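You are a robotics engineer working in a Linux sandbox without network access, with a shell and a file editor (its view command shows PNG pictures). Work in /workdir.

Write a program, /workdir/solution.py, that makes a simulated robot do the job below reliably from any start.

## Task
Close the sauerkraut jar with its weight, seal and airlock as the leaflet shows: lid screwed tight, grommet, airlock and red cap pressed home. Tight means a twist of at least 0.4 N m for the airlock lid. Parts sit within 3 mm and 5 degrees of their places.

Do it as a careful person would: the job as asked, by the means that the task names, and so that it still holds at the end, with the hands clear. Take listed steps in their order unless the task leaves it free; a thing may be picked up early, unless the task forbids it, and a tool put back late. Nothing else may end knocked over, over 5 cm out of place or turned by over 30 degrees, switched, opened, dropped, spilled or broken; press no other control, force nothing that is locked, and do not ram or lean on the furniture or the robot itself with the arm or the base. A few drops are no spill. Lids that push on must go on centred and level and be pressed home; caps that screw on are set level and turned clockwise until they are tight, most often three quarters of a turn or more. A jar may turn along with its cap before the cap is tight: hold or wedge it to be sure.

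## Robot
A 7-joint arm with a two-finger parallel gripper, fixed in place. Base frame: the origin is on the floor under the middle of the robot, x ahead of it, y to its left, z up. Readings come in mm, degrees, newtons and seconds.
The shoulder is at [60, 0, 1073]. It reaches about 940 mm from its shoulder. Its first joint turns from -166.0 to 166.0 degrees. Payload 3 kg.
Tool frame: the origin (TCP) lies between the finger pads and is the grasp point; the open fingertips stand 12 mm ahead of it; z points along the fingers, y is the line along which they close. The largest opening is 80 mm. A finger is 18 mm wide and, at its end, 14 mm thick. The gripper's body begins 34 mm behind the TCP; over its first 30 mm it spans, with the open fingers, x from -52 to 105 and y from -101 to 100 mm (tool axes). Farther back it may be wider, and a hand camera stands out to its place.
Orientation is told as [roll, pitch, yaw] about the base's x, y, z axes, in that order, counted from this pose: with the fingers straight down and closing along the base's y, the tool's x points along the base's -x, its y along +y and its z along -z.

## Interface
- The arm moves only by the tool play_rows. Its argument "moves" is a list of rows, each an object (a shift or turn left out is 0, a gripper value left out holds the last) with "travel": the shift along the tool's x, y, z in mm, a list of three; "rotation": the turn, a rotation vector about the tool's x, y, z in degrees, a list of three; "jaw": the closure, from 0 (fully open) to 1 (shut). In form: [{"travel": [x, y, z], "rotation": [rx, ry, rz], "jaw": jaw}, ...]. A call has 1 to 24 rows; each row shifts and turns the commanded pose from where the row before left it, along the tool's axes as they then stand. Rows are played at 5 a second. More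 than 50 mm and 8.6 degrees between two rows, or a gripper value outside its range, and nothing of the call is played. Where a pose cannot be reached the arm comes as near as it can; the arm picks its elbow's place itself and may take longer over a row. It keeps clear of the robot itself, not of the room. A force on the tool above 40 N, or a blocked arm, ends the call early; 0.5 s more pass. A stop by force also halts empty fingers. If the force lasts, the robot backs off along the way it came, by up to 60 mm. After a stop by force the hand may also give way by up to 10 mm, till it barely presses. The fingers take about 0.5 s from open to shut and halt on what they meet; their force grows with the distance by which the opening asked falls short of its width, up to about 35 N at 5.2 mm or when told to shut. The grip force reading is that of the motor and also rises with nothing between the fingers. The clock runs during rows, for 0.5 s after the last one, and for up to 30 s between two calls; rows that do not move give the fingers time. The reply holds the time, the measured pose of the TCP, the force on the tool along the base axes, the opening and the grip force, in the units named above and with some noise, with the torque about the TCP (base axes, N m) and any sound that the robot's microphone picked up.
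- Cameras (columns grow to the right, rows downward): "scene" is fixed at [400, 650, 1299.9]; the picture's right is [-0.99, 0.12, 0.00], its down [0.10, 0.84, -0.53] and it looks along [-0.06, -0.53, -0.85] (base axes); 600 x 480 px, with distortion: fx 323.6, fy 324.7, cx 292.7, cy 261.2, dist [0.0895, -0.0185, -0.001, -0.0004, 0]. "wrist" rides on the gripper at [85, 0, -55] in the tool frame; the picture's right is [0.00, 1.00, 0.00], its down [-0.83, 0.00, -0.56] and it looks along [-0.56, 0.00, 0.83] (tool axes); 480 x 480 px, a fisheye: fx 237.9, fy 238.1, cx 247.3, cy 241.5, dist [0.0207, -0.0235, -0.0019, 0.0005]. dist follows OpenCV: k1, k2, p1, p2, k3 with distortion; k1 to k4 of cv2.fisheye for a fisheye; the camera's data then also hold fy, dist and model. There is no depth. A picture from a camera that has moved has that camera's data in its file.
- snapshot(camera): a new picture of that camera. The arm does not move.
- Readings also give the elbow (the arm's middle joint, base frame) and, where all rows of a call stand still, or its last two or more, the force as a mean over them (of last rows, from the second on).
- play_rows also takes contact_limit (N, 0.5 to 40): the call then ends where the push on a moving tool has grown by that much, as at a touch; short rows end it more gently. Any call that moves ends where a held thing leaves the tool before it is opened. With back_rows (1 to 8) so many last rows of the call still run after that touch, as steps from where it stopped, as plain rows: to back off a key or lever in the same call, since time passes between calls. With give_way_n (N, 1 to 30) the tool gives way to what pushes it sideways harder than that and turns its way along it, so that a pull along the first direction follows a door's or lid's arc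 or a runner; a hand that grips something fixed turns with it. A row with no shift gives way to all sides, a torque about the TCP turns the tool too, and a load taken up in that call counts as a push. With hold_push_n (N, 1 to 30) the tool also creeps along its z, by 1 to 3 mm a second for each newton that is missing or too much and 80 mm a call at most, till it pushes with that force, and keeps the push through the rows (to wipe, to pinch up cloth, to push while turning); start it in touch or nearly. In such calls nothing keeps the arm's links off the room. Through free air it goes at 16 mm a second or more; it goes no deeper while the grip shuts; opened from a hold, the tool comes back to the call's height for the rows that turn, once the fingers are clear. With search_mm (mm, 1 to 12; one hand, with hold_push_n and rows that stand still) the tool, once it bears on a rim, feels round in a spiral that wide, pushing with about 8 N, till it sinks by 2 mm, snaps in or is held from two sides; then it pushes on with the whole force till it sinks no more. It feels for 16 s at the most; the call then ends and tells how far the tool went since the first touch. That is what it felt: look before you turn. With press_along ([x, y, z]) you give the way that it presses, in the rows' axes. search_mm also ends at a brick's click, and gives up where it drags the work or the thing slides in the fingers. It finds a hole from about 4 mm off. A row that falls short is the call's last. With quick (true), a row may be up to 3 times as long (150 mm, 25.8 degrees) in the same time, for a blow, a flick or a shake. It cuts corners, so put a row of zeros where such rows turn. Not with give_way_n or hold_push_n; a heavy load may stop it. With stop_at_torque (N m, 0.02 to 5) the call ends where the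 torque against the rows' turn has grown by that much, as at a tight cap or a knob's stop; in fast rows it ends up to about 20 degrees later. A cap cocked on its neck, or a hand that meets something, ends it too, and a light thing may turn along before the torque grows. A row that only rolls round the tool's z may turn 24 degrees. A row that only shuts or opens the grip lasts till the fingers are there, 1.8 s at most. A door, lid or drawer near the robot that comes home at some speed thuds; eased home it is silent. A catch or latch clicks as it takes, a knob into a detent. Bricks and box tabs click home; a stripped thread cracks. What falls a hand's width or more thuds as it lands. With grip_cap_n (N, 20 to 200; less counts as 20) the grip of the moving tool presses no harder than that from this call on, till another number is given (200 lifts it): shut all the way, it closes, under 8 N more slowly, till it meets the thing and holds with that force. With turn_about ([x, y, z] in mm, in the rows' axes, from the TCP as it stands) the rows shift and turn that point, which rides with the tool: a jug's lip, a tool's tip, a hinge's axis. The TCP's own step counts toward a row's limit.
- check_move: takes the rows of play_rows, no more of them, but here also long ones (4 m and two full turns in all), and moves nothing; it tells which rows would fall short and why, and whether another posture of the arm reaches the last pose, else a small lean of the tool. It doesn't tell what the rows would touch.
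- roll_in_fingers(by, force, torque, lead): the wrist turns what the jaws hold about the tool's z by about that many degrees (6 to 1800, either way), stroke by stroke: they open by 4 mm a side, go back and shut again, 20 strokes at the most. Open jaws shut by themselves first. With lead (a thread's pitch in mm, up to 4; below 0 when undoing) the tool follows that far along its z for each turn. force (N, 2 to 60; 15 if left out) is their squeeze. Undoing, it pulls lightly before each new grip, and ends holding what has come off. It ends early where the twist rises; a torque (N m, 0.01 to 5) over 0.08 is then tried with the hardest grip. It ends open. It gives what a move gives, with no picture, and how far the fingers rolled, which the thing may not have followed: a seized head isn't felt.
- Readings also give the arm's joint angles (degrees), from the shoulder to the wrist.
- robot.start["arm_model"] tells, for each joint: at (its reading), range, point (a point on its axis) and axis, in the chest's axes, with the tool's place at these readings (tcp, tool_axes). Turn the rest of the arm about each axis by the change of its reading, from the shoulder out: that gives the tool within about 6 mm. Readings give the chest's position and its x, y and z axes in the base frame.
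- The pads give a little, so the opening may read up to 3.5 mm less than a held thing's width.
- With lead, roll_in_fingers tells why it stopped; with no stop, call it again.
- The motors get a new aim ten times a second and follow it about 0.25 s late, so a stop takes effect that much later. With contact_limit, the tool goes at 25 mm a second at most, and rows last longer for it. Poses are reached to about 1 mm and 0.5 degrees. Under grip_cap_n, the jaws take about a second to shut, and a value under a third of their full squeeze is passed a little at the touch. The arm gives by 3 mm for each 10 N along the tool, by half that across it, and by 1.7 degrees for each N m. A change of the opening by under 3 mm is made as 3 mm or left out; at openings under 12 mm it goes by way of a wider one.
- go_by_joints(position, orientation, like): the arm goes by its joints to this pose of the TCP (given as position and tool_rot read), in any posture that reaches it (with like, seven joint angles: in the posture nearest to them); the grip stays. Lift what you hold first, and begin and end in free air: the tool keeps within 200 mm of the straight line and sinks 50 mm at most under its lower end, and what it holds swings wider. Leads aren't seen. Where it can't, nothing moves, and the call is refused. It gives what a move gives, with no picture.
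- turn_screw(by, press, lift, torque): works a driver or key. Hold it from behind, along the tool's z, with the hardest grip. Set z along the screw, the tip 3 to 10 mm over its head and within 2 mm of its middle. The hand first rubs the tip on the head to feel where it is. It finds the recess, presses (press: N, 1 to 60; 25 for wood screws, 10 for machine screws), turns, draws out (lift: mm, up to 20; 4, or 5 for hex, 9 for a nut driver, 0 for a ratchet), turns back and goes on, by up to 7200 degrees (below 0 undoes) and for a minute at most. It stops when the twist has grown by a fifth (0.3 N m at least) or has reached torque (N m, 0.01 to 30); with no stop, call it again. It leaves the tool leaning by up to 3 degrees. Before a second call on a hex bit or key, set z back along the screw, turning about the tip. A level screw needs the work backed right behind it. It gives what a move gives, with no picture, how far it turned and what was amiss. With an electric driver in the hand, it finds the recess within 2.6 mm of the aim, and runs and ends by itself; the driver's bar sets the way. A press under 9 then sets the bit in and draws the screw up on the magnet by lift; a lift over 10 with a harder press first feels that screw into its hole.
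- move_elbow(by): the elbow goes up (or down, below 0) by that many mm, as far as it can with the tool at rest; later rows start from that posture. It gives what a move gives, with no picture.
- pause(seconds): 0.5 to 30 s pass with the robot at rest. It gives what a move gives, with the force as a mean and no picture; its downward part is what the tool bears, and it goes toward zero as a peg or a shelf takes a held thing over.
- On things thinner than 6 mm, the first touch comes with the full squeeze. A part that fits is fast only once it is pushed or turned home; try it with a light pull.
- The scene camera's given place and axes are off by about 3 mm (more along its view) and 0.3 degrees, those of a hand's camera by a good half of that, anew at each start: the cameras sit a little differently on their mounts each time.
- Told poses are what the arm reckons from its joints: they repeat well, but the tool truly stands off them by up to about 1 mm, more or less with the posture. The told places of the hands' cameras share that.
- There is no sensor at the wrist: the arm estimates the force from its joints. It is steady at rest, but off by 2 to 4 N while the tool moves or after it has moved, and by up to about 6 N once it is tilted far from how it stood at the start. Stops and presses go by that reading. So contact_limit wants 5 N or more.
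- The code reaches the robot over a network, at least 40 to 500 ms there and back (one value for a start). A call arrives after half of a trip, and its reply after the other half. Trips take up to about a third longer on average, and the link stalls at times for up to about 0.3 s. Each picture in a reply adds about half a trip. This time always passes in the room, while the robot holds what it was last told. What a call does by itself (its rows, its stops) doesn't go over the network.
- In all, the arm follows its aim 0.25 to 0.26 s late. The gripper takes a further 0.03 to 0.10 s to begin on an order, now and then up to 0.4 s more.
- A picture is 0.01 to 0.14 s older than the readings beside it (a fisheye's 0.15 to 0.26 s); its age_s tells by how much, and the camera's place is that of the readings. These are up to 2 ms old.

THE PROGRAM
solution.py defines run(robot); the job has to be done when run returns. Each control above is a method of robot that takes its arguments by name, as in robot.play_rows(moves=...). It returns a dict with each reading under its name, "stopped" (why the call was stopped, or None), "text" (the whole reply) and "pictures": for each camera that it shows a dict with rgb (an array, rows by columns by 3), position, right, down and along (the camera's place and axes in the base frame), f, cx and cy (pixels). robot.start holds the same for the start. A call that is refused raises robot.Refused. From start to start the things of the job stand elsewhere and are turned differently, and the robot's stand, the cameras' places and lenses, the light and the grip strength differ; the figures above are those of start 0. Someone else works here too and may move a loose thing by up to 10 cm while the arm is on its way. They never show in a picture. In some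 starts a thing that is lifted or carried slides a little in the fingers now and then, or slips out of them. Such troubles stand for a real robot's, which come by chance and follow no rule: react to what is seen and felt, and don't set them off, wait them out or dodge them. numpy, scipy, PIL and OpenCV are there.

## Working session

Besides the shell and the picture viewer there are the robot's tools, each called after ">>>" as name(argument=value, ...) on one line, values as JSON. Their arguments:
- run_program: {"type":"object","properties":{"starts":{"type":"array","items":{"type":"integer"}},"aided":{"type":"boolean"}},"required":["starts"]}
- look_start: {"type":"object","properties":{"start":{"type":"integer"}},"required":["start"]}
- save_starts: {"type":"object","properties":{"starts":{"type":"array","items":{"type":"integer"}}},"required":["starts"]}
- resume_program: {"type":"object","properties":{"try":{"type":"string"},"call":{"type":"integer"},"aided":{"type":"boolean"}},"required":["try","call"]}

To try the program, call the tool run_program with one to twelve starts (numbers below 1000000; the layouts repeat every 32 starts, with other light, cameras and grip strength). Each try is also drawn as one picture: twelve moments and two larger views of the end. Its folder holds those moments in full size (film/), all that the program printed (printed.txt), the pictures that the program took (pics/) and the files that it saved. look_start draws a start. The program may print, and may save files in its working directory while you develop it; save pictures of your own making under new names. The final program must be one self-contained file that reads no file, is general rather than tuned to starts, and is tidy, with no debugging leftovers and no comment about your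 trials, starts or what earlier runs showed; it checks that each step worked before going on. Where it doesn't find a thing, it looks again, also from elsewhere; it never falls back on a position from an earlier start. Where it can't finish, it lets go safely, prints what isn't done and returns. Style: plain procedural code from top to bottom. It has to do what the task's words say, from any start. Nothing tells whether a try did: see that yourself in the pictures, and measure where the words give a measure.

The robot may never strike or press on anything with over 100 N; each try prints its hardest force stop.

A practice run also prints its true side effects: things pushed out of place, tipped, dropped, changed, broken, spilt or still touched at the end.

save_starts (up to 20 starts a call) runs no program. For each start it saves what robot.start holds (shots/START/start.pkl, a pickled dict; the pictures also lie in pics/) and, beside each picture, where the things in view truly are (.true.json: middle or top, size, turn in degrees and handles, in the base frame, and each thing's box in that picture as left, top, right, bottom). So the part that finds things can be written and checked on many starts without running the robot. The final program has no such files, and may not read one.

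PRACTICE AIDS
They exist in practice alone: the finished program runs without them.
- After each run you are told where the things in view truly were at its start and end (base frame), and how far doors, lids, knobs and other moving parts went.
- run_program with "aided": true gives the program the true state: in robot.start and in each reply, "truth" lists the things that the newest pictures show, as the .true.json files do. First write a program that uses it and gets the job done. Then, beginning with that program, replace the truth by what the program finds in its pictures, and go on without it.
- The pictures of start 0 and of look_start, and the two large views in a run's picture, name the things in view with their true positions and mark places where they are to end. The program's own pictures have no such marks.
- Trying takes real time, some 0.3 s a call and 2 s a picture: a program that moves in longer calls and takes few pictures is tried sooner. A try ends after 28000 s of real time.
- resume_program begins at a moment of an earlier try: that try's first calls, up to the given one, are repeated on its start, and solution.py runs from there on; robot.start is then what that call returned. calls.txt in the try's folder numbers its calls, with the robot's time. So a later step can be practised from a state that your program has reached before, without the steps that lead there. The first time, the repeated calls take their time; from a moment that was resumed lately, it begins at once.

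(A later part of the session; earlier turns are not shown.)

View /workdir/tmp/block.png

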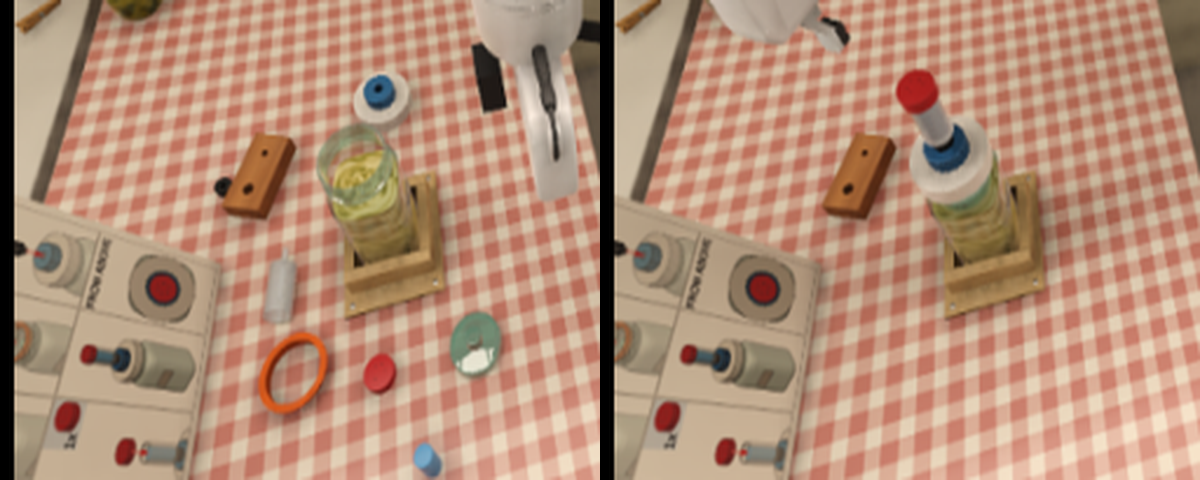

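>>> run_program(starts=[125042,126035,127028,128053,129046,130039,131032,132057,133050,134043,135036,136061])

```text
start 125042: the program ran to its end; ended at 916 s after 545 calls; force stops 0; side effects: none; picture: runs/105_start125042/film.png
truly, at the start (base frame, mm): glass pickling weight middle [441.0, 93.0, 758.0], turned 73.0 degrees; jar seal middle [762.0, 302.0, 746.0], turned 95.0 degrees; airlock float middle [570.0, 226.0, 765.0], turned -21.0 degrees; airlock lid middle [816.0, 30.0, 758.0], turned 171.0 degrees; rubber grommet middle [770.0, 172.0, 749.0], turned -23.0 degrees; airlock body middle [689.0, -230.0, 757.0], turned -138.0 degrees; airlock cap middle [799.0, 205.0, 746.0], turned 90.0 degrees
truly, at the end (base frame, mm): glass pickling weight middle [646.0, 1.0, 884.0], turned 84.0 degrees; airlock lid middle [645.0, 0.0, 921.0], turned -34.0 degrees; rubber grommet middle [645.0, 0.0, 941.0], turned -150.0 degrees; airlock body middle [645.0, 0.0, 974.0], turned -138.0 degrees; airlock cap middle [645.0, 0.0, 1013.0], turned 60.0 degrees; sauerkraut jar middle [645.0, 0.0, 832.0], turned -95.0 degrees
weight: seen 0.5 mm from its place
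seal: seen 0.4 mm from its place
lid: tight at 0.87 N m
lid: seen 0.8 mm from its place
Trouble with the grommet: the grommet has moved
grommet: seen 0.9 mm from its place
body: seen 0.6 mm from its place
float: seen 1.2 mm from its place
cap: seen 0.8 mm from its place
The jar is closed

start 126035: the program ran to its end; ended at 942 s after 482 calls; force stops 0; side effects: none; picture: runs/105_start126035/film.png
truly, at the start (base frame, mm): glass pickling weight middle [559.0, 218.0, 758.0], turned 52.0 degrees; jar seal middle [764.0, 55.0, 746.0], turned -17.0 degrees; airlock float middle [769.0, 256.0, 765.0], turned 38.0 degrees; airlock lid middle [533.0, -171.0, 758.0], turned 26.0 degrees; rubber grommet middle [801.0, 92.0, 750.0], turned 78.0 degrees; airlock body middle [732.0, 159.0, 757.0], turned -23.0 degrees; airlock cap middle [653.0, 301.0, 746.0], turned -121.0 degrees; sauerkraut jar middle [595.0, 50.0, 832.0], turned -90.0 degrees
truly, at the end (base frame, mm): glass pickling weight middle [594.0, 49.0, 884.0], turned 32.0 degrees; airlock lid middle [595.0, 50.0, 921.0], turned -135.0 degrees; rubber grommet middle [595.0, 50.0, 941.0], turned 71.0 degrees; airlock body middle [595.0, 50.0, 974.0], turned -82.0 degrees; airlock cap middle [595.0, 50.0, 1013.0], turned -137.0 degrees; sauerkraut jar middle [595.0, 50.0, 832.0], turned -94.0 degrees
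weight: seen 1.1 mm from its place
seal: seen 0.1 mm from its place
lid: tight at 1.03 N m
lid: seen 0.3 mm from its place
grommet: seen 0.2 mm from its place
body: seen 0.9 mm from its place
float: seen 0.7 mm from its place
cap: seen 0.6 mm from its place
The jar is closed

start 127028: the program ran to its end; ended at 850 s after 564 calls; force stops 0; side effects: none; picture: runs/105_start127028/film.png
truly, at the start (base frame, mm): glass pickling weight middle [588.0, 478.0, 758.0], turned -117.0 degrees; jar seal middle [649.0, 356.0, 746.0], turned 44.0 degrees; airlock float middle [491.0, 372.0, 765.0], turned 58.0 degrees; airlock lid middle [591.0, -43.0, 758.0], turned 130.0 degrees; rubber grommet middle [739.0, 77.0, 749.0], turned -50.0 degrees; airlock body middle [784.0, 244.0, 757.0], turned 41.0 degrees; airlock cap middle [804.0, 335.0, 746.0], turned 67.0 degrees; sauerkraut jar middle [595.0, 150.0, 832.0], turned -90.0 degrees
truly, at the end (base frame, mm): glass pickling weight middle [596.0, 150.0, 884.0], turned -152.0 degrees; airlock lid middle [595.0, 150.0, 921.0], turned -61.0 degrees; rubber grommet middle [595.0, 150.0, 940.0], turned -30.0 degrees; airlock body middle [595.0, 150.0, 974.0], turned 87.0 degrees; airlock cap middle [595.0, 150.0, 1013.0], turned 6.0 degrees; sauerkraut jar middle [595.0, 150.0, 832.0], turned -95.0 degrees
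Trouble with the weight: the weight has moved
weight: seen 0.8 mm from its place
seal: seen 0.0 mm from its place
lid: tight at 0.81 N m
lid: seen 0.7 mm from its place
grommet: seen 0.3 mm from its place
body: seen 1.0 mm from its place
float: seen 1.1 mm from its place
cap: seen 0.2 mm from its place
The jar is closed

start 128053: the program ran to its end; ended at 1085 s after 578 calls; force stops 0; side effects: none; picture: runs/105_start128053/film.png
truly, at the start (base frame, mm): glass pickling weight middle [449.0, 324.0, 758.0], turned 180.0 degrees; jar seal middle [624.0, 445.0, 746.0], turned 25.0 degrees; airlock float middle [708.0, 197.0, 765.0], turned -24.0 degrees; airlock lid middle [594.0, -12.0, 758.0], turned -123.0 degrees; rubber grommet middle [852.0, 45.0, 749.0], turned 10.0 degrees; airlock body middle [786.0, 241.0, 757.0], turned -131.0 degrees; airlock cap middle [744.0, 327.0, 746.0], turned -101.0 degrees
truly, at the end (base frame, mm): glass pickling weight middle [596.0, 199.0, 884.0], turned 161.0 degrees; airlock lid middle [595.0, 200.0, 921.0], turned 61.0 degrees; rubber grommet middle [595.0, 200.0, 940.0], turned -40.0 degrees; airlock body middle [595.0, 200.0, 974.0], turned -55.0 degrees; airlock cap middle [595.0, 200.0, 1013.0], turned -108.0 degrees; sauerkraut jar middle [595.0, 200.0, 832.0], turned -95.0 degrees
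weight: seen 1.4 mm from its place
seal: seen 0.4 mm from its place
Trouble with the lid: the lid has moved
lid: tight at 0.90 N m
lid: seen 0.8 mm from its place
grommet: seen 0.3 mm from its place
body: seen 0.9 mm from its place
float: seen 0.8 mm from its place
cap: seen 0.9 mm from its place
The jar is closed

start 129046: the program ran to its end; ended at 933 s after 525 calls; force stops 0; side effects: none; picture: runs/105_start129046/film.png
truly, at the start (base frame, mm): glass pickling weight middle [557.0, 347.0, 758.0], turned -41.0 degrees; jar seal middle [723.0, 252.0, 746.0], turned 177.0 degrees; airlock float middle [530.0, 268.0, 765.0], turned 92.0 degrees; airlock lid middle [729.0, 109.0, 758.0], turned 1.0 degrees; rubber grommet middle [750.0, 305.0, 749.0], turned 177.0 degrees; airlock body middle [903.0, 19.0, 757.0], turned 50.0 degrees; airlock cap middle [722.0, 415.0, 746.0], turned -130.0 degrees
truly, at the end (base frame, mm): glass pickling weight middle [596.0, 151.0, 884.0], turned -63.0 degrees; airlock lid middle [595.0, 150.0, 921.0], turned -175.0 degrees; rubber grommet middle [595.0, 150.0, 941.0], turned 160.0 degrees; airlock body middle [595.0, 150.0, 974.0], turned 76.0 degrees; airlock cap middle [595.0, 150.0, 1013.0], turned -160.0 degrees; sauerkraut jar middle [595.0, 150.0, 832.0], turned -94.0 degrees
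weight: seen 0.3 mm from its place
seal: seen 0.1 mm from its place
lid: tight at 0.89 N m
lid: seen 0.6 mm from its place
grommet: seen 0.4 mm from its place
Trouble with the body: stopped in row 1: the held thing left the tool; the commanded pose is now the measured one
body: seen 0.6 mm from its place
float: seen 1.1 mm from its place
cap: seen 0.6 mm from its place
The jar is closed

start 130039: the program ran to its end; ended at 988 s after 546 calls; force stops 0; side effects: none; picture: runs/105_start130039/film.png
truly, at the start (base frame, mm): glass pickling weight middle [589.0, 603.0, 758.0], turned 117.0 degrees; jar seal middle [293.0, 605.0, 746.0], turned 87.0 degrees; airlock float middle [391.0, 668.0, 765.0], turned 10.0 degrees; airlock lid middle [638.0, 272.0, 758.0], turned 57.0 degrees; rubber grommet middle [643.0, 548.0, 749.0], turned -152.0 degrees; airlock body middle [632.0, 451.0, 757.0], turned -60.0 degrees; airlock cap middle [232.0, 396.0, 746.0], turned 6.0 degrees; sauerkraut jar middle [491.0, 421.0, 832.0], turned -45.0 degrees
truly, at the end (base frame, mm): airlock lid middle [491.0, 421.0, 921.0], turned -117.0 degrees; airlock body middle [491.0, 421.0, 974.0], turned -59.0 degrees; airlock cap middle [491.0, 421.0, 1013.0], turned 66.0 degrees; sauerkraut jar middle [491.0, 421.0, 832.0], turned -47.0 degrees
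weight: seen 1.2 mm from its place
seal: seen 0.1 mm from its place
lid: tight at 1.43 N m
lid: seen 0.9 mm from its place
grommet: seen 0.5 mm from its place
Trouble with the body: the body did not go in
body: seen 0.4 mm from its place
float: seen 0.7 mm from its place
cap: seen 0.4 mm from its place
The jar is closed

start 131032: the program ran to its end; ended at 728 s after 477 calls; force stops 0; side effects: none; picture: runs/105_start131032/film.png
truly, at the start (base frame, mm): glass pickling weight middle [738.0, 353.0, 758.0], turned 55.0 degrees; jar seal middle [524.0, 267.0, 746.0], turned 103.0 degrees; airlock float middle [656.0, 360.0, 765.0], turned 68.0 degrees; airlock lid middle [765.0, 103.0, 758.0], turned 178.0 degrees; rubber grommet middle [660.0, -57.0, 749.0], turned 81.0 degrees; airlock body middle [717.0, -9.0, 757.0], turned 122.0 degrees; airlock cap middle [774.0, 247.0, 746.0], turned -3.0 degrees; sauerkraut jar middle [595.0, 100.0, 832.0], turned -90.0 degrees
truly, at the end (base frame, mm): glass pickling weight middle [596.0, 99.0, 884.0], turned 34.0 degrees; airlock lid middle [595.0, 100.0, 921.0], turned -11.0 degrees; rubber grommet middle [595.0, 100.0, 941.0], turned 120.0 degrees; airlock body middle [595.0, 100.0, 974.0], turned -89.0 degrees; airlock cap middle [595.0, 100.0, 1013.0], turned 43.0 degrees; sauerkraut jar middle [595.0, 100.0, 832.0], turned -95.0 degrees
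weight: seen 1.5 mm from its place
seal: seen 0.1 mm from its place
lid: tight at 0.91 N m
lid: seen 0.6 mm from its place
grommet: seen 0.5 mm from its place
body: seen 1.3 mm from its place
float: seen 1.0 mm from its place
cap: seen 0.3 mm from its place
The jar is closed

start 132057: the program ran to its end; ended at 979 s after 493 calls; force stops 0; side effects: none; picture: runs/105_start132057/film.png
truly, at the start (base frame, mm): glass pickling weight middle [753.0, 128.0, 758.0], turned -148.0 degrees; jar seal middle [769.0, 302.0, 746.0], turned -37.0 degrees; airlock float middle [438.0, 403.0, 765.0], turned -112.0 degrees; airlock lid middle [648.0, -199.0, 758.0], turned 179.0 degrees; rubber grommet middle [602.0, -101.0, 749.0], turned 123.0 degrees; airlock body middle [692.0, -31.0, 757.0], turned 74.0 degrees; airlock cap middle [655.0, 339.0, 746.0], turned 56.0 degrees
truly, at the end (base frame, mm): glass pickling weight middle [596.0, 100.0, 884.0], turned -168.0 degrees; airlock lid middle [595.0, 100.0, 921.0], turned 19.0 degrees; rubber grommet middle [595.0, 100.0, 941.0], turned 156.0 degrees; airlock body middle [595.0, 100.0, 974.0], turned 88.0 degrees; airlock cap middle [595.0, 100.0, 1013.0], turned 39.0 degrees; sauerkraut jar middle [595.0, 100.0, 832.0], turned -94.0 degrees
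weight: seen 1.5 mm from its place
Trouble with the seal: stopped in row 4: the held thing left the tool; the commanded pose is now the measured one
seal: seen 0.8 mm from its place
lid: tight at 0.81 N m
lid: seen 0.6 mm from its place
grommet: seen 0.7 mm from its place
body: seen 1.7 mm from its place
float: seen 0.4 mm from its place
cap: seen 0.8 mm from its place
The jar is closed

start 133050: the program ran to its end; ended at 846 s after 460 calls; force stops 0; side effects: none; picture: runs/105_start133050/film.png
truly, at the start (base frame, mm): glass pickling weight middle [440.0, 160.0, 758.0], turned 167.0 degrees; jar seal middle [754.0, 223.0, 746.0], turned 80.0 degrees; airlock float middle [658.0, 209.0, 765.0], turned 80.0 degrees; airlock lid middle [549.0, -132.0, 758.0], turned 157.0 degrees; rubber grommet middle [731.0, -46.0, 749.0], turned -78.0 degrees; airlock body middle [704.0, -207.0, 757.0], turned 63.0 degrees; airlock cap middle [627.0, 372.0, 746.0], turned 11.0 degrees; sauerkraut jar middle [595.0, 50.0, 832.0], turned -90.0 degrees
truly, at the end (base frame, mm): glass pickling weight middle [596.0, 50.0, 884.0], turned 134.0 degrees; airlock lid middle [595.0, 50.0, 921.0], turned -15.0 degrees; rubber grommet middle [595.0, 50.0, 941.0], turned -56.0 degrees; airlock body middle [595.0, 50.0, 974.0], turned 74.0 degrees; airlock cap middle [595.0, 50.0, 1013.0], turned 147.0 degrees; sauerkraut jar middle [595.0, 50.0, 832.0], turned -92.0 degrees
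weight: seen 0.9 mm from its place
seal: seen 0.2 mm from its place
lid: tight at 0.87 N m
lid: seen 0.3 mm from its place
grommet: seen 0.3 mm from its place
body: seen 0.3 mm from its place
float: seen 1.0 mm from its place
cap: seen 0.5 mm from its place
The jar is closed

start 134043: the program ran to its end; ended at 806 s after 475 calls; force stops 0; side effects: none; picture: runs/105_start134043/film.png
truly, at the start (base frame, mm): glass pickling weight middle [679.0, 291.0, 758.0], turned 38.0 degrees; jar seal middle [430.0, 354.0, 746.0], turned -173.0 degrees; airlock float middle [520.0, 218.0, 765.0], turned -102.0 degrees; airlock lid middle [520.0, -67.0, 758.0], turned 37.0 degrees; rubber grommet middle [777.0, 127.0, 749.0], turned 173.0 degrees; airlock body middle [636.0, -158.0, 757.0], turned 61.0 degrees; airlock cap middle [726.0, 62.0, 746.0], turned -139.0 degrees; sauerkraut jar middle [595.0, 100.0, 832.0], turned -90.0 degrees
truly, at the end (base frame, mm): glass pickling weight middle [595.0, 102.0, 884.0], turned 22.0 degrees; airlock lid middle [595.0, 100.0, 921.0], turned -135.0 degrees; rubber grommet middle [595.0, 100.0, 941.0], turned 178.0 degrees; airlock body middle [595.0, 100.0, 974.0], turned -84.0 degrees; airlock cap middle [595.0, 100.0, 1013.0], turned -139.0 degrees; sauerkraut jar middle [595.0, 100.0, 832.0], turned -92.0 degrees
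weight: seen 0.7 mm from its place
seal: seen 0.6 mm from its place
lid: tight at 0.85 N m
lid: seen 0.3 mm from its place
grommet: seen 0.5 mm from its place
body: seen 1.3 mm from its place
float: seen 0.7 mm from its place
cap: seen 0.5 mm from its place
The jar is closed

start 135036: the program ran to its end; ended at 1079 s after 674 calls; force stops 0; side effects: none; picture: runs/105_start135036/film.png
truly, at the start (base frame, mm): glass pickling weight middle [802.0, 235.0, 758.0], turned 98.0 degrees; jar seal middle [751.0, 80.0, 746.0], turned -132.0 degrees; airlock float middle [457.0, 376.0, 765.0], turned 81.0 degrees; airlock lid middle [554.0, -92.0, 758.0], turned -14.0 degrees; rubber grommet middle [721.0, 169.0, 749.0], turned -170.0 degrees; airlock body middle [659.0, -76.0, 757.0], turned -84.0 degrees; airlock cap middle [684.0, 351.0, 746.0], turned 68.0 degrees; sauerkraut jar middle [595.0, 100.0, 832.0], turned -90.0 degrees
truly, at the end (base frame, mm): glass pickling weight middle [597.0, 99.0, 884.0], turned 78.0 degrees; airlock lid middle [595.0, 100.0, 921.0], turned 168.0 degrees; rubber grommet middle [595.0, 100.0, 941.0], turned 160.0 degrees; airlock body middle [595.0, 100.0, 974.0], turned 128.0 degrees; airlock cap middle [595.0, 100.0, 1013.0], turned 58.0 degrees; sauerkraut jar middle [595.0, 100.0, 832.0], turned -95.0 degrees
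weight: seen 0.6 mm from its place
seal: seen 0.0 mm from its place
lid: tight at 0.92 N m
lid: seen 1.0 mm from its place
grommet: seen 0.9 mm from its place
Trouble with the body: stopped in row 3: the held thing left the tool; the commanded pose is now the measured one
Trouble with the body: the fingers missed the body
Trouble with the body: stopped in row 3: the held thing left the tool; the commanded pose is now the measured one
body: seen 1.0 mm from its place
float: seen 0.2 mm from its place
cap: seen 0.5 mm from its place
The jar is closed

start 136061: the program ran to its end; ended at 1187 s after 607 calls; force stops 0; side effects: none; picture: runs/105_start136061/film.png
truly, at the start (base frame, mm): glass pickling weight middle [411.0, 282.0, 758.0], turned 19.0 degrees; jar seal middle [648.0, 548.0, 746.0], turned 145.0 degrees; airlock float middle [473.0, 588.0, 765.0], turned 172.0 degrees; airlock lid middle [664.0, 296.0, 758.0], turned 61.0 degrees; rubber grommet middle [565.0, 620.0, 749.0], turned -129.0 degrees; airlock body middle [684.0, 427.0, 757.0], turned 139.0 degrees; airlock cap middle [357.0, 631.0, 746.0], turned -139.0 degrees
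truly, at the end (base frame, mm): airlock lid middle [491.0, 421.0, 921.0], turned 173.0 degrees; airlock body middle [491.0, 421.0, 974.0], turned 77.0 degrees; airlock cap middle [491.0, 421.0, 1013.0], turned -169.0 degrees; sauerkraut jar middle [491.0, 421.0, 832.0], turned -47.0 degrees
weight: seen 1.7 mm from its place
Trouble with the seal: the seal has moved
seal: seen 0.4 mm from its place
lid: tight at 0.88 N m
lid: seen 0.3 mm from its place
grommet: seen 0.6 mm from its place
body: seen 1.0 mm from its place
float: seen 0.5 mm from its place
cap: seen 0.2 mm from its place
The jar is closed
```

View /workdir/runs/105_start135036/film.png

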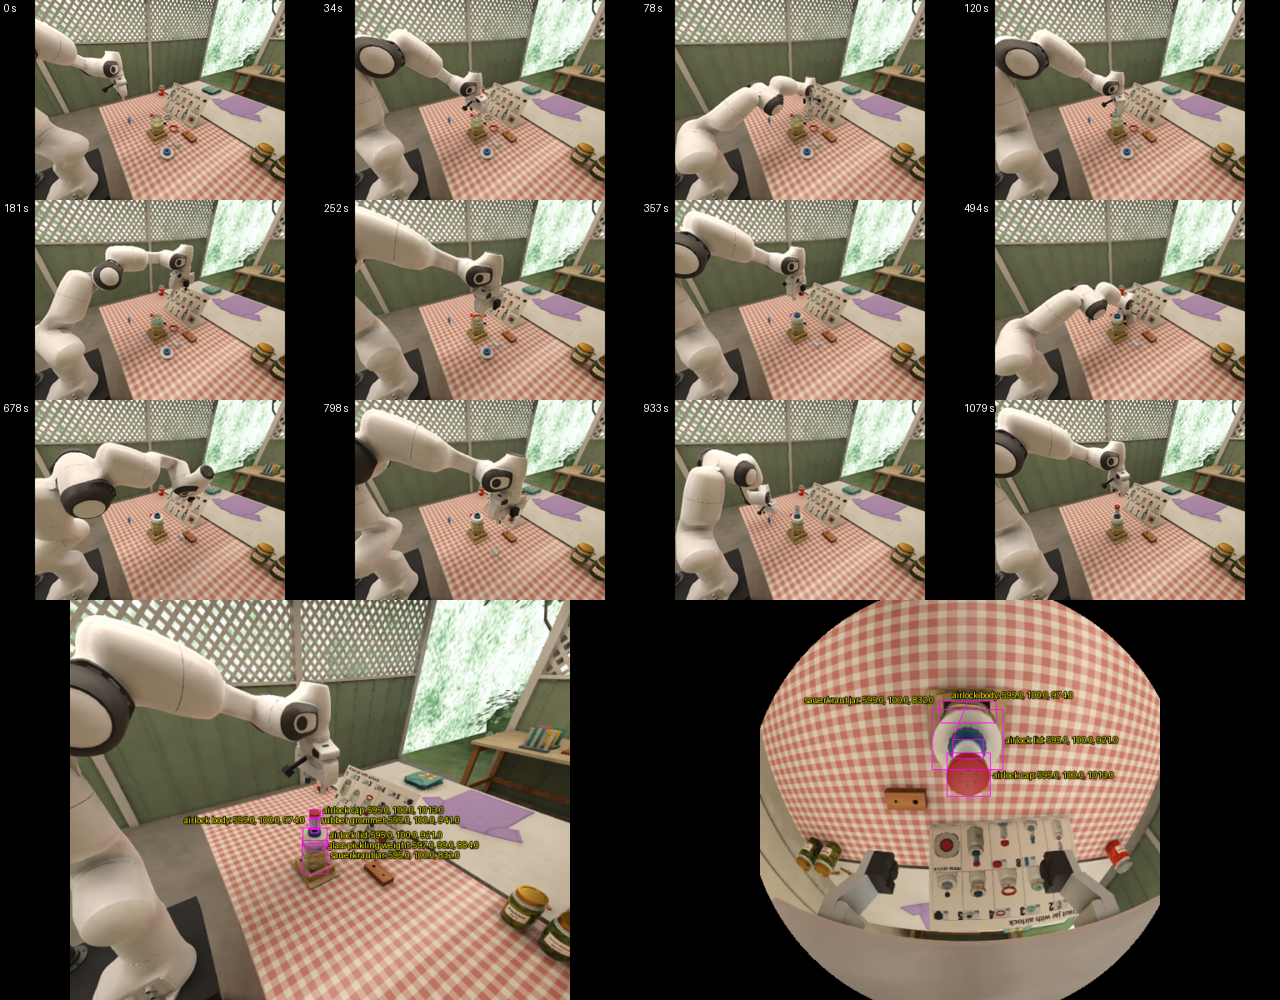

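```bash
cd /workdir && cmp solution.py runs/105_start135036/solution.py && echo "delivered = tested"; grep -n -i -E "truth|pickle|open\(|start[0-9]|TODO|debug" solution.py; awk 'length>120' solution.py | wc -l; cat runs/10[45]_start*/printed.txt | grep -c "The jar is closed"; grep -l "left the tool" runs/10[45]_start*/printed.txt | wc -l; cat runs/10[45]_start*/printed.txt | grep Trouble | cut -c1-75 | sed 's/stopped in row [0-9]*: //' | sort | uniq -c; cat runs/10[45]_start*/printed.txt | grep "tight at" | sort | sed -n '1p;$p'
```

```text
delivered = tested
0
24
5
      1 Trouble with the body: the body did not go in
      1 Trouble with the body: the fingers missed the body
      3 Trouble with the body: the held thing left the tool; the 
      1 Trouble with the cap: the cap has moved
      1 Trouble with the grommet: the grommet has moved
      1 Trouble with the lid: the held thing left the tool; the c
      1 Trouble with the lid: the lid has moved
      2 Trouble with the seal: the held thing left the tool; the 
      3 Trouble with the seal: the seal has moved
      2 Trouble with the weight: the weight has moved
lid: tight at 0.81 N m
lid: tight at 1.43 N m
```

```bash
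cd /workdir && cmp solution.py tmp/final_104.py && echo identical && python3 -m py_compile solution.py && echo compiles && wc -l -c solution.py && grep -nE "open\(|truth|pickle|imwrite|np\.load|np\.save" solution.py | cut -c1-160; ls -d runs/104_* runs/105_* | wc -l; for d in runs/104_* runs/105_*; do echo "$d: $(tail -n 1 $d/printed.txt | cut -c1-140)"; done
```

```text
identical
compiles
 1478 68918 solution.py
24
runs/104_start117030: The jar is closed
runs/104_start118023: The jar is closed
runs/104_start119019: The jar is closed
runs/104_start120044: The jar is closed
runs/104_start121037: The jar is closed
runs/104_start122031: The jar is closed
runs/104_start123024: The jar is closed
runs/104_start124049: The jar is closed
runs/104_start142024: The jar is closed
runs/104_start142030: The jar is closed
runs/104_start143016: The jar is closed
runs/104_start143022: The jar is closed
runs/105_start125042: The jar is closed
runs/105_start126035: The jar is closed
runs/105_start127028: The jar is closed
runs/105_start128053: The jar is closed
runs/105_start129046: The jar is closed
runs/105_start130039: The jar is closed
runs/105_start131032: The jar is closed
runs/105_start132057: The jar is closed
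runs/105_start133050: The jar is closed
runs/105_start134043: The jar is closed
runs/105_start135036: The jar is closed
runs/105_start136061: The jar is closed
```

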